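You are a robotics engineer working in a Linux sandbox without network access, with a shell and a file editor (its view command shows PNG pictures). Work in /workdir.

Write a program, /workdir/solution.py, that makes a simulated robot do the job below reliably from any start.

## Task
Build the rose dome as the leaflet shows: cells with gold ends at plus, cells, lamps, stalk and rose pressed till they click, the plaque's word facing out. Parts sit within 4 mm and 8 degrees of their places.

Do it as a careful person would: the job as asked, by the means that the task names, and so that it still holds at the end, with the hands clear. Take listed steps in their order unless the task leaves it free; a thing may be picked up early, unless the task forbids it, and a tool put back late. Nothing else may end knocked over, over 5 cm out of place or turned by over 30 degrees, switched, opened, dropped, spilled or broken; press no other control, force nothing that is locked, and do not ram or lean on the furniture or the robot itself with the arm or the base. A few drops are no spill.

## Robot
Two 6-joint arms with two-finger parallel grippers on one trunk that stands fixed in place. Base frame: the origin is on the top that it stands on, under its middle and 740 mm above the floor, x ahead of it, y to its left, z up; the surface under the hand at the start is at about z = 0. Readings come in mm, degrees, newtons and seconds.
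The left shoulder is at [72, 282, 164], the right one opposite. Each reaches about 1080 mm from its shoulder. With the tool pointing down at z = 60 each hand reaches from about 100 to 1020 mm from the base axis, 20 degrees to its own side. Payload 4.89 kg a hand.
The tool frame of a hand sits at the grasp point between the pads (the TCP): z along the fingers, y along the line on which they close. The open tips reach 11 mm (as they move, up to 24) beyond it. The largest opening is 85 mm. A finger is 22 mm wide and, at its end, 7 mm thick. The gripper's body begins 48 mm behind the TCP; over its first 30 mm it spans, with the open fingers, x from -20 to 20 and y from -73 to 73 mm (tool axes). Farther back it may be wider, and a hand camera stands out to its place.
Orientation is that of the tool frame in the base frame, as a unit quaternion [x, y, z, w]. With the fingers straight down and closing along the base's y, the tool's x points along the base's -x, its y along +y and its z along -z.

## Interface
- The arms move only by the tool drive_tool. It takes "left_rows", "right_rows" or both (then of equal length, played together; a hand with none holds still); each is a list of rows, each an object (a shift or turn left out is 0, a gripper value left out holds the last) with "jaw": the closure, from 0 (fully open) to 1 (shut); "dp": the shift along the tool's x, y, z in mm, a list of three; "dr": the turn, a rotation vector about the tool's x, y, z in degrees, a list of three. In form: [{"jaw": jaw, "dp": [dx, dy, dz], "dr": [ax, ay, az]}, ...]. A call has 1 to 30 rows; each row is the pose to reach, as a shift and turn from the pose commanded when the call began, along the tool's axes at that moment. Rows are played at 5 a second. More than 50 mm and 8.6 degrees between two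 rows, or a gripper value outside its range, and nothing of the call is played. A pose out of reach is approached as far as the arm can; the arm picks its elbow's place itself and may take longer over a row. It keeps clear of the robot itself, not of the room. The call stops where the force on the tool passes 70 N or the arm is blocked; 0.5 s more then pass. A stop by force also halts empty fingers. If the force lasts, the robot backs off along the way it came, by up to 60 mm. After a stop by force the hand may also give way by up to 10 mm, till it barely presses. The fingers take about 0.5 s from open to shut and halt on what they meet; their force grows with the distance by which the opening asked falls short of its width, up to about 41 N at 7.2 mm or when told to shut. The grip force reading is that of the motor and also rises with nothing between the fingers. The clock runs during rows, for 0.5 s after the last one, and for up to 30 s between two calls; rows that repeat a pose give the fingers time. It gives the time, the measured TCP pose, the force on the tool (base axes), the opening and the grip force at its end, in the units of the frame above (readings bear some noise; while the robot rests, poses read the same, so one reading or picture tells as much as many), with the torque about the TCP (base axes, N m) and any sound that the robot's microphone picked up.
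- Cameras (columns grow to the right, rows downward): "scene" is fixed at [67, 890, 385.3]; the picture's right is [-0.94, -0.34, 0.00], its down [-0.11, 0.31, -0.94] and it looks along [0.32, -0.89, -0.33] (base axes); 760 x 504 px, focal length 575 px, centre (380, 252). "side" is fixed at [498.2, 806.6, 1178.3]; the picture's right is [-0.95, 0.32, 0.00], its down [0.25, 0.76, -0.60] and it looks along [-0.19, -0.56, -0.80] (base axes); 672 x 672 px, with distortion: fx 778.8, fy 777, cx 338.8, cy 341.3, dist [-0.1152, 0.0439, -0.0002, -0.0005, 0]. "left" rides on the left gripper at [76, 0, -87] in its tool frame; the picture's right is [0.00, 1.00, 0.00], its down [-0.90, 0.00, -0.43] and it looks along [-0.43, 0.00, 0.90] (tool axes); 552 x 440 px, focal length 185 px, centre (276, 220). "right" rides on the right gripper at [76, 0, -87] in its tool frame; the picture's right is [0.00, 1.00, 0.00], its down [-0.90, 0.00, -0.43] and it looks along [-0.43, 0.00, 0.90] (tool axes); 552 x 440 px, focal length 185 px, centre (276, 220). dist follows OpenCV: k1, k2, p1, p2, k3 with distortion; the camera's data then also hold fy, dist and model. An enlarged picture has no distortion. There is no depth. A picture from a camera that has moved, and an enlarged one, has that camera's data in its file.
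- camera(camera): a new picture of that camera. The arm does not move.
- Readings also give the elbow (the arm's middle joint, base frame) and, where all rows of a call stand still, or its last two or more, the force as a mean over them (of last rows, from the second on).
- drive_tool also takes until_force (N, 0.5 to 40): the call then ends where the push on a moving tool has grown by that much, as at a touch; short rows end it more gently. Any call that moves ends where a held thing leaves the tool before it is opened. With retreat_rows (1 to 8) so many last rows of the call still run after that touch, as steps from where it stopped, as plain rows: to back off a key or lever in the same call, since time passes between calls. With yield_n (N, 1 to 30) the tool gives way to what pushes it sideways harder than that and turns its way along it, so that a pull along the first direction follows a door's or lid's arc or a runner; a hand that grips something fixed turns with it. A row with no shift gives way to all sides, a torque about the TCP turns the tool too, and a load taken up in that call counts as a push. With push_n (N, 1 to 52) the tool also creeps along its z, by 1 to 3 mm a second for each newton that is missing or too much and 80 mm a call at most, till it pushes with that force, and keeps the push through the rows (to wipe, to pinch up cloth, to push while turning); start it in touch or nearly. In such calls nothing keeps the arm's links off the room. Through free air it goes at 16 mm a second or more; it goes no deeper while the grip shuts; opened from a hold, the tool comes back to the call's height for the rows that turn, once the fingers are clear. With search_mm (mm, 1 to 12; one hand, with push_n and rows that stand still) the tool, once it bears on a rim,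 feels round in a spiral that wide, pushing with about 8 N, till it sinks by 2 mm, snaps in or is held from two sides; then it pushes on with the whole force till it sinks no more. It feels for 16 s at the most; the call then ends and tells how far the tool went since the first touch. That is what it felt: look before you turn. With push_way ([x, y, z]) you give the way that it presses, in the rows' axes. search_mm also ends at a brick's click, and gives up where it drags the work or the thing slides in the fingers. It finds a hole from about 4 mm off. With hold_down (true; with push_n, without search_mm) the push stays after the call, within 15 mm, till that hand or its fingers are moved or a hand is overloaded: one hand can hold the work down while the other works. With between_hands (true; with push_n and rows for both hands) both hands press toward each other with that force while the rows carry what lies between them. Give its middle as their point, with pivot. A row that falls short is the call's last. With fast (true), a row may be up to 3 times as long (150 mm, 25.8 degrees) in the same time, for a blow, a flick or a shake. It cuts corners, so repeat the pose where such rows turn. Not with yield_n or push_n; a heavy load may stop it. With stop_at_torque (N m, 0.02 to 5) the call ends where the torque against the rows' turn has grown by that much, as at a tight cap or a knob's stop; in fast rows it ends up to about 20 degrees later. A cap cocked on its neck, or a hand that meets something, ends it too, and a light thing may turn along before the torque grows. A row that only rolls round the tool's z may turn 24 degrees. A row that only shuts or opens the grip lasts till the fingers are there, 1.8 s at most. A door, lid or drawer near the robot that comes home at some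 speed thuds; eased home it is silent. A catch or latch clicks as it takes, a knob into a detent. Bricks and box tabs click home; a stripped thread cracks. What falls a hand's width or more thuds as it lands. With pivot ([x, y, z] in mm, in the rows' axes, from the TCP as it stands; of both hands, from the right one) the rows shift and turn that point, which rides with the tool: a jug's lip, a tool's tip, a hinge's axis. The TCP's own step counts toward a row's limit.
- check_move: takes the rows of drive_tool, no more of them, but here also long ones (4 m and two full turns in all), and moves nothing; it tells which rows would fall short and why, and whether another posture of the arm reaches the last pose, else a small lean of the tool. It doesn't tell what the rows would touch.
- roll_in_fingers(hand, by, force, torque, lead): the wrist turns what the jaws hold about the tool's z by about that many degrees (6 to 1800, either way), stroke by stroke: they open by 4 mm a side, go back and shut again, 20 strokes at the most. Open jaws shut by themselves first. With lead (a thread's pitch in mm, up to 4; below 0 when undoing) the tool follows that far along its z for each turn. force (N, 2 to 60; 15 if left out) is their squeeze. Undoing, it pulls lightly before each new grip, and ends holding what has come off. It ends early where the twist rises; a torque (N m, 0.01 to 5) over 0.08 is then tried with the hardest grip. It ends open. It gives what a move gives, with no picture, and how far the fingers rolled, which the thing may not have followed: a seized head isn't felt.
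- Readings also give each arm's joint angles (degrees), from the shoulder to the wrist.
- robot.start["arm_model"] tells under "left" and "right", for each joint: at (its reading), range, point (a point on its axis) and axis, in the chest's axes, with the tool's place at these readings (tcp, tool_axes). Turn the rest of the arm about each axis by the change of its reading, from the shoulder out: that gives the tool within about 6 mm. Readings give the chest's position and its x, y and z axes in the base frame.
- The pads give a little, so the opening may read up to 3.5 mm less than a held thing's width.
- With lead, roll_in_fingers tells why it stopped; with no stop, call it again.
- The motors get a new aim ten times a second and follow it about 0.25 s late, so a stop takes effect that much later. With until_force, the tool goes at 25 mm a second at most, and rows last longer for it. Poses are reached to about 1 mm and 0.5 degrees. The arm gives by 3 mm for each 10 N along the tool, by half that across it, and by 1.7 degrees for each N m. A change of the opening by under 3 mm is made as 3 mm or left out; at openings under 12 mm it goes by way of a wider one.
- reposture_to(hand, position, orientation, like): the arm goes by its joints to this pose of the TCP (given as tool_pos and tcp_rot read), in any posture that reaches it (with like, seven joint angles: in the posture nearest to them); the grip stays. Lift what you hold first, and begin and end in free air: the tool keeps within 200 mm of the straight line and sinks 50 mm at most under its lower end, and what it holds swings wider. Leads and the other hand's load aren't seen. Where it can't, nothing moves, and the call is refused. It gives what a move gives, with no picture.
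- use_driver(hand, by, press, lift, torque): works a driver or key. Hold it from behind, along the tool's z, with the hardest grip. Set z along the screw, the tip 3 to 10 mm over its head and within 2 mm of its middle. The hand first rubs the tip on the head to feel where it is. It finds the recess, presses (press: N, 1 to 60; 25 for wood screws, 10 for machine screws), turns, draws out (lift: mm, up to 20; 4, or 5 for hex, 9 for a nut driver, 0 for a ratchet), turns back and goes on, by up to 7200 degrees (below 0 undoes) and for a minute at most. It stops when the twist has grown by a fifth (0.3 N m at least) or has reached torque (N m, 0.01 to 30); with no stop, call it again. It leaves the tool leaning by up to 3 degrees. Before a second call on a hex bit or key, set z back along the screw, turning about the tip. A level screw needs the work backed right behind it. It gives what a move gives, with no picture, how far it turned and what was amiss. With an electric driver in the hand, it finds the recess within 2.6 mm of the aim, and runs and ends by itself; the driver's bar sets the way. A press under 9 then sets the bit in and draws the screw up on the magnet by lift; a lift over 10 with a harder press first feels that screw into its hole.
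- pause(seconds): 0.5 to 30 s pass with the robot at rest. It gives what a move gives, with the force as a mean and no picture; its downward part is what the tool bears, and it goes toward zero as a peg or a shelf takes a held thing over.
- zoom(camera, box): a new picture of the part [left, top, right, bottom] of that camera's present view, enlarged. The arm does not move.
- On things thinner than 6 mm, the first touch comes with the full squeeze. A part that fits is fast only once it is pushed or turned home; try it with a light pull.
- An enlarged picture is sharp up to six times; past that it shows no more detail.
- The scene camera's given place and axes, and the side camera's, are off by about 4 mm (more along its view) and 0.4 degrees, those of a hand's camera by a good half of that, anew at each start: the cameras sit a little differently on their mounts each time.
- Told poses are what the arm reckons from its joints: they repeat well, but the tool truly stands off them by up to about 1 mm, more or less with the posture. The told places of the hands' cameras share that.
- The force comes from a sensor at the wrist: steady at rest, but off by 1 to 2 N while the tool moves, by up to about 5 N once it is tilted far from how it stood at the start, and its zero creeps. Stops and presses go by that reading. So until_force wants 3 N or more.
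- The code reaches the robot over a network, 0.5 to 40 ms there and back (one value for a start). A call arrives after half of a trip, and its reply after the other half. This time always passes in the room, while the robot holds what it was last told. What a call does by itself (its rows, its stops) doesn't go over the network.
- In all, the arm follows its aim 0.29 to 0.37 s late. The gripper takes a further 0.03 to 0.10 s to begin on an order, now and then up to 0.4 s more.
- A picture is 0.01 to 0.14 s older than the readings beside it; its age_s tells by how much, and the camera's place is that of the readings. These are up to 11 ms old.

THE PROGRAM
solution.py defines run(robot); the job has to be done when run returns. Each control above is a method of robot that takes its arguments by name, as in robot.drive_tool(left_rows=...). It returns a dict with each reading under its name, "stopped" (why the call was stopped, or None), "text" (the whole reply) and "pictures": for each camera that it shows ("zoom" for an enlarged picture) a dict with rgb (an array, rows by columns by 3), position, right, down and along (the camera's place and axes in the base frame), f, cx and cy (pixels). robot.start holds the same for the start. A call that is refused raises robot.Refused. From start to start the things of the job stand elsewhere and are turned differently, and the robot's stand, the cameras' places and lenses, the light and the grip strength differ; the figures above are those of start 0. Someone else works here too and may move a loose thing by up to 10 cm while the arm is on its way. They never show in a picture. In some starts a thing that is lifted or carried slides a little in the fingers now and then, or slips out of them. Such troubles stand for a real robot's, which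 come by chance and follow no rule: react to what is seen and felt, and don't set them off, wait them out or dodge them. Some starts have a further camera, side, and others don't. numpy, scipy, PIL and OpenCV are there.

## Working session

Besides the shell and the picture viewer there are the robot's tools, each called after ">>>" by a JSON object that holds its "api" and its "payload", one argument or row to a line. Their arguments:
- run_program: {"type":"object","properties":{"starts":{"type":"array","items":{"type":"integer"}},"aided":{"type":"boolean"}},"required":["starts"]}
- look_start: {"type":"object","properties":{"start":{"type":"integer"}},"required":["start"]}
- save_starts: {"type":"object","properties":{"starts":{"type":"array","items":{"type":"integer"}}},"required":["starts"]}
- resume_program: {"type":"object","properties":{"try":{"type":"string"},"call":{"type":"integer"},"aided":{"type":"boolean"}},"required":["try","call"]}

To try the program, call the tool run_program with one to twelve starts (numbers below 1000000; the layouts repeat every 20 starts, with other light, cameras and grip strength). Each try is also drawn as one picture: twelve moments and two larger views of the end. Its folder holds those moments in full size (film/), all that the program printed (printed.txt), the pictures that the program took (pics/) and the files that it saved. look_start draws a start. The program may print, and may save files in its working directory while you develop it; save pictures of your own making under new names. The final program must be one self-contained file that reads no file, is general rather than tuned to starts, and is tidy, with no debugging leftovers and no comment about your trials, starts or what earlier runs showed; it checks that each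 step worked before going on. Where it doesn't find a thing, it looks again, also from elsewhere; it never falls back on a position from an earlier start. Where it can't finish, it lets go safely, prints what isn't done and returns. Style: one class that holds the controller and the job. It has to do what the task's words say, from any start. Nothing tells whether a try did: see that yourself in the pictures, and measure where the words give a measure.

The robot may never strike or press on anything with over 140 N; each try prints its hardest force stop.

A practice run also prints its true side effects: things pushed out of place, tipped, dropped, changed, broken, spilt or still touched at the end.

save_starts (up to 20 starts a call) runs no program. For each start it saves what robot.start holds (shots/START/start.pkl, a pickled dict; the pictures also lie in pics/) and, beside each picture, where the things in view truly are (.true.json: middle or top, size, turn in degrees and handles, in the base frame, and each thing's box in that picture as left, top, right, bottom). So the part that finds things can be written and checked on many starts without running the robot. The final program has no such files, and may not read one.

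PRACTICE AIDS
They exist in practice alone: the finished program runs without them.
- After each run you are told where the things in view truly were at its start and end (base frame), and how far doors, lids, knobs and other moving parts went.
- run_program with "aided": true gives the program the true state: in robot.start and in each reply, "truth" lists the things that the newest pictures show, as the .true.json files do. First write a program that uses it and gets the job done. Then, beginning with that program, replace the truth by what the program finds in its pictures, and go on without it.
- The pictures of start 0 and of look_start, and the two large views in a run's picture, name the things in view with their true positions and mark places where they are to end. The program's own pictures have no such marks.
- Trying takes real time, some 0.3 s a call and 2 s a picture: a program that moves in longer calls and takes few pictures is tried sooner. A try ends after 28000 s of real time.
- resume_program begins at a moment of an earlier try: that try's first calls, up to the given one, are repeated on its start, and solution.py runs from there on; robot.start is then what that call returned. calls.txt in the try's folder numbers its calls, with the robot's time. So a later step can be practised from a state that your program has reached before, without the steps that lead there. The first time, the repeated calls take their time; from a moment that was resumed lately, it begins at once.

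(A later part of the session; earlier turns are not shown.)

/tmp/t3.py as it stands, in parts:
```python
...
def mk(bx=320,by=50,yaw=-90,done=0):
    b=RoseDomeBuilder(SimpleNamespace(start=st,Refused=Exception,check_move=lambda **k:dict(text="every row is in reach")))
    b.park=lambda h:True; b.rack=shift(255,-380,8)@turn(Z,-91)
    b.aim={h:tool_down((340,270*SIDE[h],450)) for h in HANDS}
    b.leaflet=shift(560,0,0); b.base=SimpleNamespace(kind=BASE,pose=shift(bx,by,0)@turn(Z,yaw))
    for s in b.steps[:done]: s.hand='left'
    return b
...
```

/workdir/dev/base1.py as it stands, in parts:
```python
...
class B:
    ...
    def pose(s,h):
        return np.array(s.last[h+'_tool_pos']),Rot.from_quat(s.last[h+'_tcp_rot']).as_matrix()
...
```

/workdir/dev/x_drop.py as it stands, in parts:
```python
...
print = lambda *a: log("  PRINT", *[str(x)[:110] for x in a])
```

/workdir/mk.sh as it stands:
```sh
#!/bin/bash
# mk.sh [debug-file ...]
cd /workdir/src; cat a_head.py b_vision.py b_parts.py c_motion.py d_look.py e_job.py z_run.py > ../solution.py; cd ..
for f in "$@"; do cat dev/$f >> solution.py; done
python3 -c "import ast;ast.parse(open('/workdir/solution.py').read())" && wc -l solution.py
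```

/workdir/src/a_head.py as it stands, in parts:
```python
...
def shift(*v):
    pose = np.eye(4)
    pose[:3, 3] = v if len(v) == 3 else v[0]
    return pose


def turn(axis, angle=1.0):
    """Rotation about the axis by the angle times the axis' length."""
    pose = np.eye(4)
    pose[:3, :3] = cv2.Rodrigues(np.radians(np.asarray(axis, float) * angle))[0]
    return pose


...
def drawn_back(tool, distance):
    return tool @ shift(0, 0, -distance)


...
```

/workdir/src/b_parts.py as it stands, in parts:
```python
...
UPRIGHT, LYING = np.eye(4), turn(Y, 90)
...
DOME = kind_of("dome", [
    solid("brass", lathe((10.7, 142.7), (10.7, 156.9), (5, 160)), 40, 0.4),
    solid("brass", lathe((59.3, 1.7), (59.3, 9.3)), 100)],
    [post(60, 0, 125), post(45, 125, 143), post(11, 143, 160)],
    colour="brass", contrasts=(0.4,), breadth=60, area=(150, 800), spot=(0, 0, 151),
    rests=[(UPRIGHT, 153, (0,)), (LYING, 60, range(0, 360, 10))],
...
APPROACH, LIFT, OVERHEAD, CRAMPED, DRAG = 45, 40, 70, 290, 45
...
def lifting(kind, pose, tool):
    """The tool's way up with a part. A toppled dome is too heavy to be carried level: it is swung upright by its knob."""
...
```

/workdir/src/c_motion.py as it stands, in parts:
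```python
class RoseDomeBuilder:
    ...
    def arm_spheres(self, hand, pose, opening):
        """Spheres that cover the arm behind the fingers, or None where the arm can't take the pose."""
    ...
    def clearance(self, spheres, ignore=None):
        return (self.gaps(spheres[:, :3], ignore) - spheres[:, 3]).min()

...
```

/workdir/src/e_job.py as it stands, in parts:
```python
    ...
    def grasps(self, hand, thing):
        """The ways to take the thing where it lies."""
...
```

```bash
cd /workdir; cat src/e_job.py src/z_run.py
```

```text
    # ------------------------------------------------------------ planning

    def in_reach(self, hand, options):
        """The options, the cheapest first, whose poses the arm can go through."""
        refused = []
        for option in sorted(options, key=lambda option: option.price):
            wrist = place(drawn_back(option.tool, 200))
            if sum(length(wrist - other) < 20 for other in refused) < 2 and len(refused) < 16:
                self.park(OTHER[hand])
                if self.route(hand, option.poses[0], option.opening, option.poses[1:]):
                    yield option
                else:
                    refused.append(wrist)

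    def effort(self, hand, tool):
        cramp = max(0, CRAMPED - 20 - length(self.outreach(hand, tool)))
        return angle_between(tool[:3, 2], -Z) / 40 + abs(self.roll_of(hand, tool)) / 200 + cramp / 40

    def grasps(self, hand, thing):
        """The ways to take the thing where it lies."""
        kind, options = thing.kind, []
        for (style, (price, grip, width)), spin in itertools.product(enumerate(kind.grips), kind.spins):
            tool = thing.pose @ turn(Z, spin) @ grip
            poses = [drawn_back(tool, APPROACH), tool, *lifting(kind, thing.pose, tool)]
            if tool[2, 2] > -0.35 or not all(self.arm_clear(hand, pose, width + 12, ignore=thing) for pose in poses):
                continue
            price += self.effort(hand, tool) + 3 * sum(apart(tool, other) < 12 for other in self.failed_grasps)
            for play, narrow in ((12, 0), (7, 0.5), (4, 1.5)):
                swept = [moved_spheres(drawn_back(tool, back), finger_spheres(width + play)) for back in (0, 5, 10, 19, 30)]
                gap = self.clearance(np.vstack(swept), ignore=thing)
                if gap > -2.5:
                    options.append(SimpleNamespace(price=price + narrow + 2 * max(0, 0.5 - gap), tool=tool, poses=poses,
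                                                   opening=width + play, style=style, kind=kind, width=width,
                                                   grip=inverse(turn(Z, spin) @ grip)))
                if gap > 0.5:
                    break
        return options

    def placings(self, hand, hold, pose, ignore=None):
        """The ways to bring a part that is held like this to the pose."""
        kind, opening, options = hold.kind, hold.width + hold.kind.release, []
        for spin in kind.spins:
            tool = pose @ turn(Z, spin) @ inverse(hold.grip)
            poses = [raised(tool, kind.hover), tool, drawn_back(tool, APPROACH)]
            if tool[2, 2] < -0.35 and all(self.arm_clear(hand, step, opening, 1.0, ignore) for step in poses):
                gap = self.clearance(moved_spheres(raised(tool, kind.early), finger_spheres(opening - 3)), ignore)
                if gap > -2.5:
                    options.append(SimpleNamespace(price=self.effort(hand, tool) + max(0, 0.5 - gap), tool=tool, poses=poses,
                                                   opening=opening, spin=spin))
        return options

    def placing(self, hand, hold, pose, ignore=None):
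        return next(self.in_reach(hand, self.placings(hand, hold, pose, ignore)), None)

    def direct_grasp(self, hand, thing, seat, dearest=np.inf):
        """A grasp with which the part can be taken straight to its seat, or None."""
        goal, prices, options = self.base.pose @ seat, {}, []
        for grasp in self.grasps(hand, thing):
            if grasp.style not in prices:
                prices[grasp.style] = min((way.price for way in self.placings(hand, grasp, goal, thing)), default=np.inf)
            if grasp.price < dearest and prices[grasp.style] < np.inf:
                grasp.price += prices[grasp.style]
                options.append(grasp)
        return next((grasp for grasp in self.in_reach(hand, options) if self.placing(hand, grasp, goal, thing)), None)

    def laying_grasp(self, hand, thing):
        """A grasp with which the part can be laid down again, best in its handiest attitude, or None."""
        kind, prices, options = thing.kind, {}, self.grasps(hand, thing)
        rests = [(rank, pose) for rank, attitude in enumerate(kind.laid) for pose in self.resting_poses(hand, kind, attitude)]
        for grasp in options:
            if grasp.style not in prices:
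                choices = ((rank, self.placings(hand, grasp, pose, thing)) for rank, pose in rests)
                prices[grasp.style] = next((6 * rank + min(angle_between(way.tool[:3, 2], -Z) / 55 for way in ways) ** 4
                                            for rank, ways in choices if ways), 30)
            grasp.price += prices[grasp.style]
        return next(self.in_reach(hand, options), None)

    def free_spots(self, hand, radius):
        """Level places with that much room on the hand's side, the handiest first."""
        disc = cuboid(np.arange(-radius, radius, 4), np.arange(-radius, radius, 4), (2,))
        disc = disc[length(disc) < radius]
        grid = cuboid(range(220, 500, 40), SIDE[hand] * np.arange(60, 500, 40), (0, BOARD))
        for spot in sorted(grid, key=lambda spot: length(spot - (380, 250 * SIDE[hand], 0))):
            if np.all(abs(self.gaps(spot + disc) - 2) < 0.5):
                yield spot

    def resting_poses(self, hand, kind, attitude):
        """Where a part can be left in this attitude. The plaque stands only in its rack."""
        if kind is PLAQUE and abs(attitude[2, 2]) > 0.9:
            return [self.rack @ turn(Z, face) @ attitude for face in EITHER_WAY]
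        poses = [turn(Z, yaw) @ attitude for yaw in range(0, 360, 30)]
        return [shift(spot - (*place(pose, kind.spot)[:2], place(pose, kind.skin)[:, 2].min())) @ pose
                for spot in itertools.islice(self.free_spots(hand, kind.size / 2 + 22), 0, 12, 3) for pose in poses]

    def resting(self, hand, seat):
        """A way to lay the held part down from where it can be taken to its seat; failing that, any way."""
        held, kind = self.held[hand], self.held[hand].kind
        for attitude, handy in itertools.product(kind.laid, (True, False)):
            for pose in self.resting_poses(hand, kind, attitude):
                if self.placings(hand, held, pose) and (
                        not handy or self.direct_grasp(hand, SimpleNamespace(kind=kind, pose=pose), seat, dearest=2.6)):
                    way = self.placing(hand, held, pose)
                    if way:
                        return way
        return None

    def drags(self, hand, thing):
        """The ways to draw the thing by a finger tip toward the most room."""
        skin, spot = place(thing.pose, thing.kind.skin) + 3 * Z, spot_of(thing)
        plumb = spot + cuboid((0,), (0,), np.arange(0, 60, 0.5))
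        top = plumb[distance_to(thing, plumb) < 0.1][-1]

        def room(way):
            pinched = min(self.gaps(skin + share * way, thing).min() for share in (0.2, 0.5, 1))
            return 10 * min(pinched, 0) + self.gaps((spot + way + 50 * Z)[None], thing)[0] + 100 * self.on_table(spot + way)

        way = max((DRAG * heading(bearing(thing.pose[:3, 1]) + yaw) for yaw in range(0, 360, 15)), key=room)
        for yaw, lean in itertools.product(range(0, 360, 30), (0, 15, -15, 30, -30, 45, -45)):
            tool = shift(top) @ turn(Z, yaw) @ pinch(0, lean, 9 * np.sign(lean))
            poses = [raised(tool, 25), tool, shift(way) @ tool]
            if all(self.arm_clear(hand, pose, 0, ignore=thing) and self.clearance(moved_spheres(pose, finger_spheres(0)), thing) > 0
                   for pose in poses):
                yield SimpleNamespace(price=self.effort(hand, tool), tool=tool, poses=poses, opening=0, way=way)

    # ------------------------------------------------------------ handling a part

    def drag(self, hand, thing):
        """Draws a thing that lies too awkwardly to be taken a little way off; tells whether the hand got at it."""
        drag = next(self.in_reach(hand, self.drags(hand, thing)), None)
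        if drag is None or not self.travel(hand, drag.poses[0], drag.opening):
            return False
        self.move(hand, raised(drag.tool, -4), step=1.5, until_force=4)
        self.move(hand, raised(self.aim[hand], -4 / STIFFNESS))
        self.move(hand, shift(drag.way) @ self.aim[hand], step=3, until_force=12)
        self.move(hand, raised(self.aim[hand], LIFT), step=8)
        return True

    def pick(self, hand, thing, grasp):
        """Takes the thing and lifts it, checking that it is still there and then that it is held."""
        kind = thing.kind
        if not self.travel(hand, grasp.poses[0], grasp.opening):
            raise RuntimeError("there is no way to the " + kind.name)
        view = self.look(hand, spot_of(thing), 1.3 * kind.size + 25)
        pose, support, _ = fit(kind, thing.pose, [view], (1.2, 1.2, 0.9, 0.5, 0.5, 2), (4, 2, 1.2))
        if support < 0.22 or length(place(pose, kind.spot) - spot_of(thing)) > 3.5:
            raise RuntimeError("the %s is no longer where it was" % kind.name)
        tool = pose @ inverse(grasp.grip)
        self.failed_grasps.append(grasp.tool)
        if not self.move(hand, drawn_back(tool, 18), step=5, until_force=5):
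            self.anchor(hand)
            self.move(hand, tool, step=2, until_force=4)
        short = length(place(tool) - place(self.aim[hand]))
        if short > 2.5:
            raise RuntimeError("the fingers met something on their way to the " + kind.name)
        self.set_opening(hand, kind.squeeze)
        grip = inverse(self.measured(hand)) @ pose
        if not max(0.6, grasp.width - 3.5) < self.width(hand) < grasp.width + 4:
            raise RuntimeError("the fingers did not close on the " + kind.name)
        self.failed_grasps.pop()
        self.loose = [other for other in self.loose if other is not thing]
        self.held[hand] = SimpleNamespace(kind=kind, grip=centred(grip, grasp.grip), width=grasp.width)
        for goal in lifting(kind, pose, self.aim[hand]):
            self.move(hand, goal, step=6)

    def holding(self, hand):
        held = self.held[hand]
        return held is not None and self.width(hand) > max(held.kind.squeeze + 0.6, held.width - 7)

    def check_grip(self, hand):
        """Measures how the part sits in the fingers."""
        held = self.held[hand]
        if not self.holding(hand):
            raise RuntimeError("the %s slipped out of the fingers" % held.kind.name)
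        view = self.look(hand, place(self.measured(hand) @ held.grip, held.kind.skin.mean(0)), 1.3 * held.kind.size + 25)
        view.camera = self.mount[hand]
        held.grip = fit(held.kind, held.grip, [view], (*IN_FINGERS, held.kind.swivel), (6, 4, 2, 1.2))[0]

    def refit_base(self, hand):
        """Measures the base from where the hand stands; tells whether it is still in its place."""
        view = self.look(hand, place(self.base.pose, BASE.spot), 190, self.assembly(hand))
        pose, support, _ = fit(BASE, raised(self.base.pose, -self.base.pose[2, 3]), [view], (3, 3, 0.7, 0.01, 0.01, 2))
        if support > SURE:
            self.base.pose = pose
        return support > SURE

    def hover(self, hand, seat):
        """Brings the held part over the seat, following the base if that has been moved; returns the way in."""
        held = self.held[hand]
        for spot in SURVEY_SPOTS:
            way = self.placing(hand, held, self.base.pose @ seat)
            if way is None:
                raise RuntimeError("the %s can't be brought to its place as it is held" % held.kind.name)
            if not self.travel(hand, raised(way.poses[0], OVERHEAD)) or self.refit_base(hand):
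                if self.travel(hand, way.poses[0]) and self.refit_base(hand):
                    return way
            self.survey(hand, spot)
        raise RuntimeError("the base is not to be seen")

    def insert(self, hand, seat):
        """Brings the held part to the seat and feels it in."""
        held, way = self.held[hand], self.hover(hand, seat)
        kind, self.clicked = held.kind, False
        odds = TAP_ODDS.copy()
        for _ in range(3):
            self.check_grip(hand)
            goal = self.base.pose @ seat @ turn(Z, way.spin) @ inverse(held.grip)
            self.move(hand, raised(goal, max(kind.entry + 9, self.aim[hand][2, 3] - goal[2, 3])), step=5)
            blocked = self.move(hand, raised(goal, kind.entry + 6), step=5, until_force=4)
            if not blocked and self.tap_in(hand, goal, odds) and self.press_in(hand, seat):
                return
            self.move(hand, raised(self.aim[hand], 15 + self.push(hand) / STIFFNESS), step=3)
            if not self.refit_base(hand):
                way = self.hover(hand, seat)
        raise RuntimeError("the %s does not go into its place" % kind.name)

    def tap_in(self, hand, goal, odds):
        """Taps the held part down round the goal, where the odds are best; tells whether it got past the rim."""
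        kind = self.held[hand].kind
        hits = lambda spot: 0.9 * np.exp(-(length((TAP_SPOTS - spot)[:, :2]) / kind.play) ** 4)
        for _ in range(TAPS):
            target = shift(max(TAP_SPOTS, key=lambda spot: hits(spot) @ odds)) @ goal
            self.anchor(hand)
            clear = raised(self.aim[hand], max(0, goal[2, 3] + kind.entry + 5 - self.aim[hand][2, 3]))
            self.drive(hand, between(self.aim[hand], clear, 5) + [raised(target, kind.entry + 5), raised(target, kind.entry + 3)])
            touched = self.move(hand, raised(target, -4), step=1.2, until_force=4)
            offset = place(self.measured(hand)) - place(goal)
            if self.clicked or offset[2] < kind.inside:
                return touched or self.clicked
            odds *= 1 - hits(offset)
        return False

    def press_in(self, hand, seat):
        """Presses the held part as hard as the grip allows; tells whether it has clicked or still sits in its place."""
        held = self.held[hand]
        if held.kind.press:
            self.press(hand, held.kind.press, (self.measured(hand) @ held.grip)[2, 3] - seat[2, 3] + 3)
            if not self.clicked:
                self.check_grip(hand)
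        pose, goal = self.measured(hand) @ held.grip, self.base.pose @ seat
        return self.clicked or (-3 < pose[2, 3] - goal[2, 3] < held.kind.inside and angle_between(pose[:3, 2], goal[:3, 2]) < 12)

    def press(self, hand, force, depth, circle=0):
        """Presses down step by step till a click comes, up to that force and depth; circling frees a part that jams."""
        floor = self.measured(hand)[2, 3] - depth
        while not self.clicked and self.push(hand) < force and self.measured(hand)[2, 3] > floor:
            goal = raised(self.aim[hand], -2)
            ways = range(0, 360, 45) if circle and self.push(hand) > JAMMED else ()
            self.drive(hand, [raised(goal, 1), *[shift(circle * heading(way)) @ goal for way in ways], goal, goal])

    def press_from_above(self, hand, step):
        """Presses a part that lies in its place home with the finger tips; tells whether it went home."""
        kind, (height, opening) = step.kind, step.kind.button
        top = place(self.base.pose @ step.seat) + (height + TIP) * Z
        usual = bearing(-self.aim[hand][:3, 0])
        tools = (tool_down(top, usual + yaw) for yaw in sorted(range(-150, 181, 30), key=abs))
        tool = next((tool for tool in tools if self.travel(hand, raised(tool, kind.entry + 12))), None)
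        if tool is None:
            raise RuntimeError("there is no way to press on the " + kind.name)
        self.set_opening(hand, opening)
        self.move(hand, raised(tool, -3), step=1.5, until_force=4)
        self.press(hand, HARDEST_PRESS, self.measured(hand)[2, 3] - top[2] + 3, circle=2)
        proud = self.measured(hand)[2, 3] - top[2]
        self.let_go(hand, opening)
        return self.clicked or abs(proud) < 1

    def leave(self, hand):
        """Lets go of the part in its place. The plaque is first leant on the back of its slot, or it may topple."""
        kind, width = self.held[hand].kind, self.held[hand].width
        if kind is PLAQUE:
            self.move(hand, shift(1.4 * self.base.pose[:3, 1]) @ self.aim[hand], step=0.7)
        if kind.early and not self.clicked:
            self.move(hand, raised(self.aim[hand], kind.early / 2), step=3)
        self.let_go(hand, width + kind.release)

    def let_go(self, hand, opening):
        """Eases off, opens the fingers and takes them away; they open wider if they drag something along."""
        self.move(hand, raised(self.aim[hand], max(0, self.push(hand) - 2) / STIFFNESS), step=3)
        self.held[hand], start = None, self.aim[hand]
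        for wider in (0, 6, 12):
            self.set_opening(hand, opening + wider)
            if not self.withdraw(hand):
                return
            self.move(hand, start, step=3)
        raise RuntimeError("the %s hand does not come free" % hand)

    def withdraw(self, hand):
        """Draws the fingers back or, where the arm can't, lifts them; tells whether they caught on something."""
        try:
            return self.move(hand, drawn_back(self.aim[hand], APPROACH), step=5, until_force=4)
        except RuntimeError:
            return self.move(hand, raised(self.aim[hand], LIFT), step=5, until_force=4)

    def set_down(self, hand, seat):
        """Lays the held part on a free place."""
        held, way = self.held[hand], self.resting(hand, seat)
        self.clicked = False
        if way and self.travel(hand, way.poses[0]):
            rest = way.tool @ held.grip
            if held.kind is PLAQUE and abs(rest[2, 2]) > 0.9:
                self.check_grip(hand)
                self.tap_in(hand, rest @ inverse(held.grip), TAP_ODDS.copy())
                self.move(hand, raised(self.aim[hand], 2))
            else:
                self.move(hand, raised(way.tool, 8), step=5, until_force=4)
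        self.move(hand, raised(self.aim[hand], -self.aim[hand][2, 3]), step=2, until_force=3)
        self.loose.append(SimpleNamespace(kind=held.kind, pose=self.measured(hand) @ held.grip, score=1.0))
        self.let_go(hand, self.width(hand) + 10)

    def in_place(self, step):
        """Looks, if need be also from elsewhere, whether the part is where it was put."""
        kind, hand = step.kind, step.hand
        proud = 4 if kind.button and not self.clicked else 0
        size = 1.3 * kind.size + 25
        for spot in (None, *SURVEY_SPOTS[:2]):
            if spot:
                self.survey(hand, spot)
                self.look_around(hand, place(self.base.pose @ step.seat, kind.spot), size, (60,))
            self.refit_base(hand)
            goal = raised(self.base.pose @ step.seat, proud)
            view = self.look(hand, place(goal, kind.skin.mean(0)), size)
            pose, support, _ = fit(kind, goal, [view], (2, 2, 0.5 + proud / 4, 4, 4, kind.swivel), (5, 3, 2, 1.2))
            least, slant = (SHOWN, 18) if kind.button else (SURE, kind.slant)
            if support > least and askew(kind, pose, goal) < slant and length(place(pose, kind.spot) - place(goal, kind.spot)) < 4:
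                return True
        return False

    # ------------------------------------------------------------ the job

    def find(self, step):
        """Looks for a loose part for this step, also from elsewhere, and picks the handiest."""
        kind = self.sought = step.kind
        tried = lambda thing: sum(length(spot_of(thing) - point) < 20 for point in self.tried)
        known = lambda least: sorted((thing for thing in self.loose if thing.kind is kind and thing.score > least),
                                     key=lambda thing: length(spot_of(thing) - place(self.base.pose)) + 300 * tried(thing))
        for spot in np.roll(SURVEY_SPOTS, -sum(name == kind.name for name, _ in self.mistaken), axis=0):
            hands = hands_for(known(SURE)[0]) if known(SURE) else HANDS
            self.survey(hands[0], spot)
            if not known(SURE) or hands_for(known(SURE)[0]) != hands:
                self.survey(hands[1], spot)
            if step.begun or not known(SURE):
                self.search_base(step)
            for thing in known(SURE) or known(0):
                self.tried.append(spot_of(thing))
                return thing
        raise RuntimeError("no %s is to be seen" % kind.name)

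    def lies_in_seat(self, thing, seat):
        kind, goal = thing.kind, self.base.pose @ seat
        offset = place(thing.pose) - place(goal)
        return length(offset[:2]) < 3 and -3 < offset[2] < kind.inside and askew(kind, thing.pose, goal) < kind.slant

    def fetch(self, step):
        """Puts the step's part in its place or, where no grasp allows that, lays it down more handily."""
        kind, thing = step.kind, self.find(step)
        hands = hands_for(thing)
        if not self.examine(hands[0], thing):
            raise RuntimeError("the %s is not where it seemed to be" % kind.name)
        if step.begun and length((spot_of(thing) - place(self.base.pose))[:2]) > 100:
            step.begun = False
            return self.look_back()
        sure = self.surely_posed(hands[0], thing)
        if self.lies_in_seat(thing, step.seat):
            self.loose = [other for other in self.loose if other is not thing]
            step.hand, self.clicked = hands[0], False
            return
        for dearest, hand in itertools.product((3.5, 7), hands):
            grasp = sure and self.direct_grasp(hand, thing, step.seat, dearest)
            if grasp:
                self.pick(hand, thing, grasp)
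                step.begun = True
                self.insert(hand, step.seat)
                step.hand = hand
                self.leave(hand)
                return
        for hand in hands:
            grasp = self.laying_grasp(hand, thing)
            if grasp:
                self.pick(hand, thing, grasp)
                self.set_down(hand, step.seat)
                return
        if not any(self.drag(hand, thing) for hand in hands):
            raise RuntimeError("the %s can't be taken as it lies" % kind.name)

    def look_back(self):
        """After a mishap: makes sure that the part fitted last, unless it has clicked home, has not been knocked askew."""
        for step in [step for step in self.steps if step.done][-1:]:
            if not step.kind.button:
                step.done = False
                self.carry_out(step)

    def secure(self, step):
        """Checks that the part is in its place and clicks it home if it has not clicked yet."""
        if not self.in_place(step):
            step.hand = None
            raise RuntimeError("the %s has not stayed in its place" % step.kind.name)
        if step.kind.button and not self.clicked and not self.press_from_above(step.hand, step):
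            step.hand = None
            raise RuntimeError("the %s does not click home" % step.kind.name)
        step.done = True

    def recover(self, step):
        """Empties the hands and lifts them clear."""
        for hand in HANDS:
            with contextlib.suppress(*self.troubles):
                if self.holding(hand) and not step.hand:
                    self.move(hand, raised(self.aim[hand], LIFT), step=8)
                    self.set_down(hand, step.seat)
                self.held[hand] = None
                if self.aim[hand][2, 3] < 200:
                    self.set_opening(hand, min(WIDEST, self.width(hand) + 8))
                    self.move(hand, raised(self.aim[hand], LIFT), step=8)

    def carry_out(self, step):
        for _ in range(ATTEMPTS):
            try:
                if not step.hand:
                    self.fetch(step)
                if step.hand:
                    return self.secure(step)
            except self.troubles as trouble:
                print("Trying again:", trouble)
                self.recover(step)
        raise RuntimeError("the %s could not be fitted" % step.kind.name)

    def build(self):
        try:
            self.take_stock()
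            self.calibrate("right")
            self.read_poles(self.calibrate("left")[0])
            for step in self.steps:
                self.carry_out(step)
        except self.troubles as trouble:
            print("Giving up:", trouble)
        for hand in HANDS:
            with contextlib.suppress(*self.troubles):
                self.park(hand)
        missing = [step.kind.name for step in self.steps if not step.done]
        print("Not fitted: " + ", ".join(missing) if missing else "The rose dome is built.")

def run(robot):
    RoseDomeBuilder(robot).build()
```

```bash
cd /workdir; cat > /tmp/t8.py <<'E'
exec(open('/tmp/t3.py').read().split("if __name__")[0])
b=mk(303,7,72,done=0);b.leaflet=shift(540,-11,0);b.wall=-775
for x,y in ((480,-660),(400,-500),(400,-300)):
  for yaw in (0,90,180,270):
    t=SimpleNamespace(kind=DOME,pose=shift(x,y,59)@turn(Z,yaw)@LYING@shift(0,0,-80));b.loose=[t]
    kind=DOME;why={}
    for (style,(price,grip,width)),spin in itertools.product(enumerate(kind.grips),kind.spins):
        tool=t.pose@turn(Z,spin)@grip
        poses=[drawn_back(tool,APPROACH),tool,*lifting(kind,t.pose,tool)]
        if tool[2,2]>-0.35: continue
        r=tuple(('N' if b.arm_spheres('right',p,width+12) is None else int(b.clearance(b.arm_spheres('right',p,width+12),t))) for p in poses)
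        why[(style,spin)]=r
    print(x,y,yaw,len(b.grasps('right',t)),list(why.items())[:5])
E
python3 /tmp/t8.py
```

```text
480 -660 0 0 [((1, 0), (-88, -56, -56, 47)), ((1, 15), (-88, -63, -63, 10)), ((1, 30), (-122, -105, -105, -33)), ((1, 45), (-167, -144, -144, -71)), ((1, 60), (-206, -179, -179, -99))]
480 -660 90 0 [((1, 0), (118, 86, 126, -106)), ((1, 15), (101, 77, 117, -113)), ((1, 30), (89, 61, 101, 'N')), ((1, 45), (51, 43, 73, 'N')), ((1, 60), (17, 24, 45, 'N'))]
480 -660 180 0 [((1, 0), (47, 47, 47, -7)), ((1, 15), ('N', 'N', 'N', 33)), ((1, 30), ('N', 'N', 'N', 71)), ((1, 45), ('N', 'N', 'N', 98)), ((1, 60), ('N', 'N', 'N', 117))]
480 -660 270 0 [((1, 0), (-233, -201, -201, 115)), ((1, 15), (-233, -201, -201, 106)), ((1, 30), (-233, -201, -201, 91)), ((1, 45), (-233, -201, -201, 74)), ((1, 60), (-233, -201, -201, 58))]
400 -500 0 0 [((1, 0), (-8, 23, 23, 200)), ((1, 15), (-8, 23, 23, 170)), ((1, 30), (-8, 23, 23, 126)), ((1, 45), (-21, 0, 0, 88)), ((1, 60), (-58, -31, -31, 60))]
400 -500 90 16 [((1, 0), (118, 86, 126, 46)), ((1, 15), (108, 77, 117, 34)), ((1, 30), (89, 61, 101, 36)), ((1, 45), (56, 43, 83, 'N')), ((1, 60), (3, 16, 39, 'N'))]
400 -500 180 3 [((1, 0), ('N', 'N', 'N', 126)), ((1, 15), ('N', 'N', 'N', 134)), ((1, 30), ('N', 'N', 'N', 151)), ((1, 45), ('N', 'N', 'N', 161)), ((1, 60), ('N', 'N', 'N', 181))]
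400 -500 270 0 [((1, 0), (-73, -41, -41, 200)), ((1, 15), (-73, -41, -41, 200)), ((1, 30), (-73, -41, -41, 199)), ((1, 45), (-73, -41, -41, 197)), ((1, 60), (-73, -41, -41, 'N'))]
400 -300 0 0 [((1, 0), (-8, 20, 20, 200)), ((1, 15), (-8, 23, 23, 200)), ((1, 30), (-8, 23, 23, 199)), ((1, 45), (-8, 23, 23, 197)), ((1, 60), (-8, 23, 23, 195))]
400 -300 90 16 [((1, 0), (101, 86, 120, 189)), ((1, 15), (108, 77, 117, 182)), ((1, 30), (89, 61, 101, 164)), ((1, 45), (56, 43, 83, 141)), ((1, 60), (3, 16, 39, 122))]
400 -300 180 0 [((1, 0), ('N', 'N', 'N', 'N')), ((1, 15), ('N', 'N', 'N', 'N')), ((1, 30), ('N', 'N', 'N', 145)), ((1, 45), ('N', 'N', 'N', 161)), ((1, 60), ('N', 'N', 'N', 181))]
400 -300 270 15 [((1, 0), (94, 86, 117, 200)), ((1, 15), (108, 77, 117, 200)), ((1, 30), (89, 61, 101, 199)), ((1, 45), (65, 43, 83, 197)), ((1, 60), (40, 'N', 64, 195))]
```

```bash
cd /workdir; ./mk.sh x_debug.py; cd /tmp/w_start1 && python3 -c "exec(open('/workdir/solution.py').read())"; cat /workdir/dev/x_debug.py | head -80; cat /workdir/dev/l.sh
```

```text
1690 solution.py

# ======== development only ========
import time as _time, pickle as _pickle, traceback as _tb
np.set_printoptions(precision=1, suppress=True, linewidth=200)
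_print = print
_LOG = open("log.txt", "w")
def log(*a):
    _print(*[round(float(x), 2) if isinstance(x, (float, np.floating)) else x for x in a], file=_LOG, flush=True)
TAGS = {"base": "dome base", "cell": "battery cell", "lamp": "lamp plug", "deck": "moss deck", "stalk": "rose stalk", "collar": "rose leaf collar", "rose": "velvet rose head", "plaque": "brass plaque", "dome": "clear dome"}
CENTRE = {"base": (0, -13.5, 15), "cell": (0, 0, 0), "lamp": (0, 0, 14.5), "deck": (0, 0, 9), "stalk": (0, 0, 38), "collar": (0, 0, 8.5), "rose": (0, 0, 26.5), "plaque": (0, 0, 14), "dome": (0, 0, 80)}
_STATE = SimpleNamespace(truth=[], n=0, b=None, tag="", depth=0, quiet=0)
class Spy:
    def __init__(s, robot): s._r = robot; s.start = robot.start; s.Refused = robot.Refused
    def __getattr__(s, name):
        f = getattr(s._r, name)
        def g(**k):
            r = f(**k); _STATE.n += 1
            if r.get("truth"): _STATE.truth = r["truth"]
            if name == "drive_tool":
                h = "left" if "left_rows" in k else "right"
                if _STATE.depth or r["stopped"] or r.get("heard"):
                    log("    #%d" % _STATE.n, h[0], np.array(r[h + "_tool_pos"]), "F", np.array(r[h + "_contact_force"]), "w", r[h + "_width"], r[h + "_finger_force"], r.get("heard") or "", "TOUCH" if "lies on the row" in (r["stopped"] or "") else (r["stopped"] or "")[:150])
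                if len(r["text"].split("\n")[0]) > 0 and not r["stopped"] and "commanded" in r["text"]: log("    TEXT", r["text"][:300])
            if name == "check_move" and "every row is in reach" not in r["text"]: log("    check:", r["text"][:5], r["text"].split("(", 1)[-1][:75].replace("\n", " "))
            return r
        return g
def versus(kind, pose):
    c = place(pose, CENTRE.get(kind.name, (0, 0, 0)))
    T = [t for t in _STATE.truth if t["name"] == TAGS.get(kind.name)]
    tilt = angle_between(pose[:3, 2], Z)
    if not T: return "%s tilt %.1f" % (c, tilt)
    t = min(T, key=lambda t: length(np.array(t["centre"]) - c))
    yaw = "" if kind.round else " dyaw %.1f" % wrap(bearing(pose[:3, 0]) - t["yaw"], 180 if kind in (DECK, COLLAR) else 360)
    return "%s err %s tilt %.1f/%s%s" % (c, c - t["centre"], tilt, t["tilt"], yaw)
_make_view, _fit = make_view, fit
def make_view(picture, *a):
    v = _make_view(picture, *a); v.rgb = picture["rgb"]; return v
def draw(name, kind, pose, views):
    ims = []
    for v in views:
        im = v.rgb.copy(); im[v.free == 0] = im[v.free == 0] * 0.75 + (0, 0, 50)
        for sh, pt, px, n in contour(kind, pose, v):
            for q in px: cv2.circle(im, tuple(np.round(q * 8).astype(int).tolist()), 9, (255, 0, 255), -1, cv2.LINE_AA, 3)
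        ims.append(cv2.copyMakeBorder(im, 0, max(0, 450 - im.shape[0]), 0, 0, 0)[:450])
    cv2.imwrite("v%04d_%s_%s.jpg" % (_STATE.n, name, kind.name), np.hstack(ims)[..., ::-1])
_view_of = RoseDomeBuilder.view_of
def _v(self, hand, *a, **k):
    v = _view_of(self, hand, *a, **k); v.tool = self.measured(hand); v.hand = hand; return v
RoseDomeBuilder.view_of = _v
def fit(kind, seed, views, *a, **k):
    import sys
    out = _fit(kind, seed, views, *a, **k)
    who = sys._getframe(1).f_code.co_name
    if who == "<genexpr>": who = sys._getframe(2).f_code.co_name
    if who in vars(RoseDomeBuilder) and who not in ("update_things", "find_base"):
        pose, move = out[0], twist(inverse(seed) @ out[0])
        if who == "check_grip":
            move = (place(pose, kind.spot) - place(seed, kind.spot), twist(pose @ inverse(seed))[1]); pose = views[0].tool @ pose
        log("  #%d" % _STATE.n, who, kind.name, "sup", out[1], "moved", move[0], move[1], versus(kind, pose))
        draw(who, kind, out[0], views)
        if KEEP and who in KEEP:
            _pickle.dump(dict(hand=views[0].hand, kind=kind.name, seed=seed, pose=out[0], truth=_STATE.truth, views=[dict(rgb=cv2.imencode(".png", v.rgb)[1], free=cv2.imencode(".png", v.free)[1], camera=v.camera, f=v.f, centre=v.centre, tool=v.tool) for v in views], gains=_STATE.b.gains, widths={h: _STATE.b.width(h) for h in HANDS}), open("k%04d_%s_%s.pkl" % (_STATE.n, who, kind.name), "wb"))
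    return out
KEEP = ("check_grip", "refit_base", "pick", "read_word", "examine", "in_place", "search_base")
def _wrap(name, loud=False, show=lambda r: ""):
    if not hasattr(RoseDomeBuilder, name): return
    f = getattr(RoseDomeBuilder, name)
    def g(self, *a, **k):
        if name != "direct_grasp" or not _STATE.quiet: log("#%d t%.0f r%.0f" % (_STATE.n, self.reply["time"], _time.time() - _STATE.t0), name, *[x if isinstance(x, (str, int)) else getattr(getattr(x, "kind", x), "name", "") for x in a])
        _STATE.depth += loud; _STATE.quiet += name == "set_down"
        try:
            r = f(self, *a, **k)
        except RuntimeError as e:
            log("  !!", name, e); raise
        finally:
            _STATE.depth -= loud; _STATE.quiet -= name == "set_down"
        if show(r): log("  ->", show(r))
        return r
    setattr(RoseDomeBuilder, name, g)
for _n in ("calibrate", "fetch", "secure", "recover", "set_down", "search_base"): _wrap(_n)
#!/bin/bash
# brief log: l.sh run [pattern-to-drop]
grep -v -E "^    (#|check)|^  -> [a-z]+\[|update_things${2:+|$2}" /workdir/runs/$1*/log.txt | cut -c1-170
```

>>> {"api": "run_program", "payload": {
  "starts": [140,142,143,145,146,147],
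  "aided": true
}}

```text
start 140: the program ran to its end; ended at 779 s after 589 calls; force stops 0; side effects: none; picture: runs/052_start140/film.png
truly, at the start (base frame, mm): dome base middle [279.0, 19.0, 15.0], turned -63.0 degrees; moss deck middle [434.0, 261.0, 16.0], turned -2.0 degrees; rose leaf collar middle [355.0, -336.0, 17.0], turned -135.0 degrees; brass plaque middle [255.0, -270.0, 22.0], turned -90.0 degrees; clear dome middle [494.0, -249.0, 88.0], turned -31.0 degrees; battery cell middle [212.0, 399.0, 15.0], turned -81.0 degrees; battery cell middle [226.0, 310.0, 15.0], turned -81.0 degrees; lamp plug middle [342.0, 391.0, 15.0], turned 46.0 degrees; lamp plug middle [354.0, 335.0, 15.0], turned 91.0 degrees; rose stalk middle [335.0, -155.0, 48.0], turned -90.0 degrees; velvet rose head middle [224.0, -167.0, 35.0], turned 142.0 degrees; rose dome leaflet middle [629.0, 70.0, 133.0], turned -90.0 degrees; rose dome trimmings board middle [360.0, -230.0, 11.0], turned -90.0 degrees; rose dome parts board middle [327.0, 371.0, 10.0], turned -81.0 degrees
truly, at the end (base frame, mm): dome base middle [278.0, 19.0, 15.0], turned -63.0 degrees; moss deck middle [289.0, 25.0, 33.0], turned -63.0 degrees; rose leaf collar middle [290.0, 25.0, 63.0], turned -62.0 degrees; brass plaque middle [214.0, -14.0, 20.0], turned -63.0 degrees; clear dome middle [290.0, 26.0, 104.0], turned 11.0 degrees; battery cell middle [265.0, 12.0, 14.0], turned -63.0 degrees; battery cell middle [315.0, 38.0, 14.0], turned -63.0 degrees; lamp plug middle [306.0, -7.0, 35.0], turned 30.0 degrees; lamp plug middle [273.0, 57.0, 35.0], turned 57.0 degrees; rose stalk middle [290.0, 25.0, 57.0], turned -80.0 degrees; velvet rose head middle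 [290.0, 25.0, 111.0], turned 154.0 degrees
The rose dome is built.

start 142: the program ran to its end; ended at 781 s after 593 calls; force stops 0; side effects: none; picture: runs/052_start142/film.png
truly, at the start (base frame, mm): dome base middle [279.0, 108.0, 15.0], turned -100.0 degrees; moss deck middle [503.0, 457.0, 17.0], turned 136.0 degrees; rose leaf collar middle [317.0, -308.0, 9.0], turned -179.0 degrees; brass plaque middle [255.0, -220.0, 22.0], turned -90.0 degrees; clear dome middle [432.0, -133.0, 88.0], turned 170.0 degrees; battery cell middle [263.0, 428.0, 15.0], turned -90.0 degrees; battery cell middle [263.0, 338.0, 15.0], turned -90.0 degrees; lamp plug middle [402.0, 527.0, 7.0], turned 110.0 degrees; lamp plug middle [455.0, 241.0, 7.0], turned -178.0 degrees; rose stalk middle [335.0, -105.0, 48.0], turned -90.0 degrees; velvet rose head middle [118.0, -61.0, 27.0], turned 104.0 degrees; rose dome leaflet middle [636.0, 57.0, 133.0], turned -90.0 degrees; rose dome trimmings board middle [360.0, -180.0, 11.0], turned -90.0 degrees; rose dome parts board middle [372.0, 383.0, 10.0], turned -90.0 degrees
truly, at the end (base frame, mm): dome base middle [278.0, 108.0, 15.0], turned -99.0 degrees; moss deck middle [292.0, 106.0, 33.0], turned 81.0 degrees; rose leaf collar middle [291.0, 106.0, 63.0], turned -99.0 degrees; brass plaque middle [207.0, 119.0, 20.0], turned -99.0 degrees; clear dome middle [291.0, 107.0, 104.0], turned -154.0 degrees; battery cell middle [264.0, 111.0, 14.0], turned -99.0 degrees; battery cell middle [319.0, 102.0, 13.0], turned -100.0 degrees; lamp plug middle [285.0, 71.0, 35.0], turned -107.0 degrees; lamp plug middle [297.0, 142.0, 35.0], turned -9.0 degrees; rose stalk middle [291.0, 106.0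, 57.0], turned -74.0 degrees; velvet rose head middle [291.0, 106.0, 112.0], turned 95.0 degrees
The rose dome is built.

start 143: the program ran to its end; ended at 846 s after 610 calls; force stops 0; side effects: none; picture: runs/052_start143/film.png
truly, at the start (base frame, mm): dome base middle [265.0, 89.0, 15.0], turned 36.0 degrees; moss deck middle [431.0, 309.0, 17.0], turned -177.0 degrees; rose leaf collar middle [291.0, -288.0, 17.0], turned -99.0 degrees; brass plaque middle [255.0, -270.0, 22.0], turned -90.0 degrees; clear dome middle [434.0, -309.0, 88.0], turned 9.0 degrees; battery cell middle [246.0, 443.0, 15.0], turned -100.0 degrees; battery cell middle [231.0, 354.0, 15.0], turned -100.0 degrees; lamp plug middle [294.0, 465.0, 15.0], turned 38.0 degrees; lamp plug middle [359.0, 393.0, 15.0], turned 66.0 degrees; rose stalk middle [335.0, -155.0, 48.0], turned -90.0 degrees; velvet rose head middle [182.0, -210.0, 27.0], turned -63.0 degrees; rose dome leaflet middle [632.0, -10.0, 133.0], turned -88.0 degrees; rose dome trimmings board middle [360.0, -230.0, 11.0], turned -90.0 degrees; rose dome parts board middle [346.0, 380.0, 10.0], turned -100.0 degrees
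truly, at the end (base frame, mm): dome base middle [265.0, 87.0, 15.0], turned 36.0 degrees; moss deck middle [257.0, 99.0, 33.0], turned -144.0 degrees; rose leaf collar middle [257.0, 98.0, 63.0], turned -144.0 degrees; brass plaque middle [307.0, 30.0, 20.0], turned 36.0 degrees; clear dome middle [256.0, 98.0, 104.0], turned 61.0 degrees; battery cell middle [273.0, 76.0, 14.0], turned 37.0 degrees; battery cell middle [240.0, 121.0, 14.0], turned 36.0 degrees; lamp plug middle [286.0, 119.0, 35.0], turned 126.0 degrees; lamp plug middle [228.0, 77.0, 35.0], turned 65.0 degrees; rose stalk middle [257.0, 98.0, 57.0], turned -72.0 degrees; velvet rose head middle [256.0, 98.0, 112.0], turned -42.0 degrees
The rose dome is built.

start 145: the program ran to its end; ended at 811 s after 598 calls; force stops 0; side effects: none; picture: runs/052_start145/film.png
truly, at the start (base frame, mm): dome base middle [326.0, -58.0, 15.0], turned 113.0 degrees; moss deck middle [414.0, 320.0, 17.0], turned -6.0 degrees; rose leaf collar middle [285.0, -365.0, 17.0], turned -90.0 degrees; brass plaque middle [205.0, -370.0, 22.0], turned -90.0 degrees; clear dome middle [450.0, -379.0, 88.0], turned 6.0 degrees; battery cell middle [208.0, 281.0, 15.0], turned -92.0 degrees; battery cell middle [204.0, 191.0, 15.0], turned -92.0 degrees; lamp plug middle [398.0, 151.0, 15.0], turned -47.0 degrees; lamp plug middle [245.0, 333.0, 15.0], turned 66.0 degrees; rose stalk middle [285.0, -255.0, 48.0], turned -90.0 degrees; velvet rose head middle [103.0, -229.0, 27.0], turned 83.0 degrees; rose dome leaflet middle [585.0, -45.0, 133.0], turned -90.0 degrees; rose dome trimmings board middle [310.0, -330.0, 11.0], turned -90.0 degrees; rose dome parts board middle [314.0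, 232.0, 10.0], turned -92.0 degrees
truly, at the end (base frame, mm): dome base middle [325.0, -59.0, 15.0], turned 113.0 degrees; moss deck middle [313.0, -65.0, 33.0], turned -67.0 degrees; rose leaf collar middle [312.0, -65.0, 63.0], turned -67.0 degrees; brass plaque middle [391.0, -32.0, 20.0], turned 113.0 degrees; clear dome middle [313.0, -64.0, 104.0], turned 59.0 degrees; battery cell middle [339.0, -54.0, 14.0], turned 113.0 degrees; battery cell middle [287.0, -75.0, 13.0], turned 113.0 degrees; lamp plug middle [327.0, -98.0, 35.0], turned 18.0 degrees; lamp plug middle [299.0, -31.0, 35.0], turned 32.0 degrees; rose stalk middle [313.0, -64.0, 57.0], turned -59.0 degrees; velvet rose head middle [313.0, -64.0, 111.0], turned 61.0 degrees
Trying again: the cell is no longer where it was
The rose dome is built.

start 146: the program ran to its end; ended at 789 s after 625 calls; force stops 0; side effects: none; picture: runs/052_start146/film.png
truly, at the start (base frame, mm): dome base middle [290.0, -11.0, 15.0], turned 8.0 degrees; moss deck middle [396.0, 337.0, 17.0], turned -108.0 degrees; rose leaf collar middle [257.0, -466.0, 10.0], turned 164.0 degrees; brass plaque middle [214.0, -368.0, 22.0], turned -91.0 degrees; clear dome middle [445.0, -375.0, 88.0], turned 159.0 degrees; battery cell middle [210.0, 296.0, 15.0], turned -93.0 degrees; battery cell middle [205.0, 206.0, 15.0], turned -93.0 degrees; lamp plug middle [267.0, 144.0, 15.0], turned 51.0 degrees; lamp plug middle [287.0, 344.0, 15.0], turned 102.0 degrees; rose stalk middle [296.0, -255.0, 48.0], turned -91.0 degrees; velvet rose head middle [134.0, -238.0, 27.0], turned -105.0 degrees; rose dome leaflet middle [591.0, -42.0, 133.0], turned -89.0 degrees; rose dome parts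 board middle [316.0, 246.0, 10.0], turned -93.0 degrees
truly, at the end (base frame, mm): dome base middle [290.0, -8.0, 15.0], turned 8.0 degrees; moss deck middle [288.0, 5.0, 33.0], turned -172.0 degrees; rose leaf collar middle [288.0, 5.0, 63.0], turned -172.0 degrees; brass plaque middle [301.0, -79.0, 20.0], turned 8.0 degrees; clear dome middle [289.0, 4.0, 104.0], turned -154.0 degrees; battery cell middle [292.0, -23.0, 13.0], turned 9.0 degrees; battery cell middle [284.0, 33.0, 14.0], turned 8.0 degrees; lamp plug middle [253.0, 0.0, 35.0], turned 38.0 degrees; lamp plug middle [324.0, 10.0, 35.0], turned 99.0 degrees; rose stalk middle [289.0, 5.0, 57.0], turned -53.0 degrees; velvet rose head middle [289.0, 5.0, 112.0], turned -123.0 degrees
Trying again: the right hand was stopped: stopped in row 5 (right hand): the held thing left the tool; the commanded pose is now the measured one
The rose dome is built.

start 147: the program ran to its end; ended at 762 s after 564 calls; force stops 0; side effects: none; picture: runs/052_start147/film.png
truly, at the start (base frame, mm): dome base middle [306.0, 0.0, 15.0], turned 58.0 degrees; moss deck middle [489.0, 360.0, 17.0], turned 158.0 degrees; rose leaf collar middle [310.0, -313.0, 17.0], turned -112.0 degrees; brass plaque middle [249.0, -309.0, 22.0], turned -90.0 degrees; clear dome middle [440.0, -249.0, 88.0], turned -109.0 degrees; battery cell middle [251.0, 335.0, 15.0], turned -90.0 degrees; battery cell middle [251.0, 245.0, 15.0], turned -90.0 degrees; lamp plug middle [312.0, 202.0, 15.0], turned -164.0 degrees; lamp plug middle [512.0, 214.0, 15.0], turned -105.0 degrees; rose stalk middle [329.0, -195.0, 48.0], turned -90.0 degrees; velvet rose head middle [217.0, -189.0, 35.0], turned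 111.0 degrees; rose dome leaflet middle [635.0, 5.0, 133.0], turned -90.0 degrees; rose dome parts board middle [360.0, 290.0, 10.0], turned -90.0 degrees; rose dome trimmings board middle [354.0, -270.0, 11.0], turned -90.0 degrees
truly, at the end (base frame, mm): dome base middle [305.0, 0.0, 15.0], turned 58.0 degrees; moss deck middle [293.0, 7.0, 33.0], turned 58.0 degrees; rose leaf collar middle [294.0, 7.0, 63.0], turned -123.0 degrees; brass plaque middle [367.0, -39.0, 20.0], turned 58.0 degrees; clear dome middle [294.0, 7.0, 104.0], turned -66.0 degrees; battery cell middle [317.0, -7.0, 14.0], turned 57.0 degrees; battery cell middle [270.0, 23.0, 14.0], turned 58.0 degrees; lamp plug middle [274.0, -23.0, 35.0], turned 121.0 degrees; lamp plug middle [313.0, 38.0, 35.0], turned 148.0 degrees; rose stalk middle [293.0, 8.0, 57.0], turned -62.0 degrees; velvet rose head middle [293.0, 8.0, 111.0], turned 124.0 degrees
The rose dome is built.
```

```bash
cd /workdir; grep -n -i -E "read_word|surely|lettering" runs/052_start14*/log.txt | cut -c1-220; ls runs | grep -E "start(5|25|45|65|85|105|125)$"; ls runs/052_start145/ | grep -E "read_word|in_place_plaque"; sed -n 80,120p dev/x_debug.py
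```

```text
runs/052_start140/log.txt:403:  #517 read_word plaque sup 0.98 moved [ 0.1 -0.2 -0.4] [-0.   0.2  0.1] [ 255.7 -269.7   21.4] err [ 0.7  0.3 -0.6] tilt 0.7/0 dyaw 0.1
runs/052_start140/log.txt:404:  #517 read_word plaque sup 0.91 moved [ 0.2 -0.  -0.2] [ 0.2 -0.2  0.2] [ 255.8 -269.6   21.6] err [ 0.8  0.4 -0.4] tilt 1.0/0 dyaw 0.2
runs/052_start142/log.txt:374:  #487 read_word plaque sup 1.0 moved [-0.2  0.2 -0.1] [ 0.4  0.  -0.1] [ 255.2 -220.3   21. ] err [ 0.2 -0.3 -1. ] tilt 0.4/0 dyaw 0.0
runs/052_start142/log.txt:375:  #487 read_word plaque sup 0.92 moved [-0.1  0.1 -0. ] [0.3 0.1 0. ] [ 255.2 -220.4   21. ] err [ 0.2 -0.4 -1. ] tilt 0.5/0 dyaw 0.1
runs/052_start143/log.txt:415:  #540 read_word plaque sup 0.98 moved [ 0.2  0.1 -0.1] [0.1 0.1 0.1] [ 255.4 -270.3   21.4] err [ 0.4 -0.3 -0.6] tilt 0.4/0 dyaw 0.1
runs/052_start143/log.txt:416:  #540 read_word plaque sup 0.97 moved [ 0.1  0.  -0. ] [0.  0.1 0. ] [ 255.3 -270.2   21.5] err [ 0.3 -0.2 -0.5] tilt 0.4/0 dyaw 0.0
runs/052_start145/log.txt:411:  #526 read_word plaque sup 1.0 moved [-0.1 -0.1 -0.3] [-0.1  0.2 -0.1] [ 205.5 -370.    22.1] err [0.5 0.  0.1] tilt 0.8/0 dyaw -179.8
runs/052_start145/log.txt:412:  #526 read_word plaque sup 0.82 moved [-0.1 -0.1 -0.2] [-0.1  0.1 -0. ] [ 205.4 -369.9   22.2] err [0.4 0.1 0.2] tilt 0.8/0 dyaw -179.7
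runs/052_start146/log.txt:369:  #481 read_word plaque sup 1.0 moved [ 0.  -0.4  0.2] [-0.1  0.1  0. ] [ 213.4 -368.2   21.6] err [-0.6 -0.2 -0.4] tilt 0.4/0 dyaw 179.7
runs/052_start146/log.txt:370:  #481 read_word plaque sup 0.96 moved [-0.  -0.1 -0.1] [-0.1  0.1  0. ] [ 213.1 -368.2   21.4] err [-0.9 -0.2 -0.6] tilt 0.4/0 dyaw 179.7
runs/052_start147/log.txt:386:  #493 read_word plaque sup 1.0 moved [ 0.   0.4 -0. ] [0.  0.  0.1] [ 249.7 -309.5   21.2] err [ 0.7 -0.5 -0.8] tilt 0.4/0 dyaw 0.2
runs/052_start147/log.txt:387:  #493 read_word plaque sup 0.93 moved [-0.2  0.   0.2] [-0.1  0.1  0.1] [ 249.3 -309.3   21.5] err [ 0.3 -0.3 -0.5] tilt 0.3/0 dyaw 0.2
014_start25
015_start25
041_start65
049_start125
050_start125
k0526_read_word_plaque.pkl
k0555_in_place_plaque.pkl
v0526_read_word_plaque.jpg
v0555_in_place_plaque.jpg
for _n in ("calibrate", "fetch", "secure", "recover", "set_down", "search_base"): _wrap(_n)
for _n in ("pick", "insert", "leave", "let_go", "press_from_above", "drag"): _wrap(_n, True)
_wrap("direct_grasp", show=lambda g: g and "price %.1f open %s tilt %.0f az %.0f" % (g.price, g.opening, angle_between(g.tool[:3, 2], -Z), bearing(-g.tool[:3, 0])))
_wrap("update_things", show=lambda r: " ".join("%s%s%.2f" % (t.kind.name, np.round(spot_of(t)).astype(int), t.score) for t in _STATE.b.loose))
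_wrap("find_wall", show=lambda r: "wall %d" % _STATE.b.wall)
_press = RoseDomeBuilder.press_in
def _p(self, hand, seat):
    off = lambda: place(self.measured(hand) @ self.held[hand].grip) - place(self.base.pose @ seat)
    h0 = off()[2]; r = _press(self, hand, seat)
    log("  went_in", self.held[hand].kind.name, "touch", h0, "end", off(), "F", self.push(hand), "click" if self.clicked else "", r); return r
RoseDomeBuilder.press_in = _p
_tap = RoseDomeBuilder.tap_in
def _f(self, hand, goal, *a):
    n = _STATE.n; r = _tap(self, hand, goal, *a)
    log("  taps", self.held[hand].kind.name, (_STATE.n - n) // 2, place(self.measured(hand)) - place(goal), r); return r
RoseDomeBuilder.tap_in = _f
_update = RoseDomeBuilder.update_things
def _u(self, hand, view):
    _update(self, hand, view)
    im = view.rgb.copy()
    for t in self.loose + ([self.base] if self.base else []):
        q = project(view, spot_of(t)); cv2.putText(im, "%s %.2f" % (t.kind.name, t.score), tuple(np.clip(q + 8, -2000, 2000).astype(int).tolist()), 0, 0.5, (255, 0, 255), 1)
    cv2.imwrite("s%04d_%s.jpg" % (_STATE.n, hand), im[..., ::-1])
RoseDomeBuilder.update_things = _u
def report(b):
    log("  FINAL", [s.kind.name for s in b.steps if not s.done])
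def run(robot):
    _STATE.t0 = _time.time(); _STATE.truth = robot.start.get("truth") or []
    b = _STATE.b = RoseDomeBuilder(Spy(robot))
    try: b.build()
    except BaseException:
        log(_tb.format_exc()); print(_tb.format_exc()[-300:])
    if _STATE.truth: report(b)
    log("END #%d t%.0f r%.0f cpu%.0f" % (_STATE.n, b.reply["time"], _time.time() - _STATE.t0, _time.process_time()))
```

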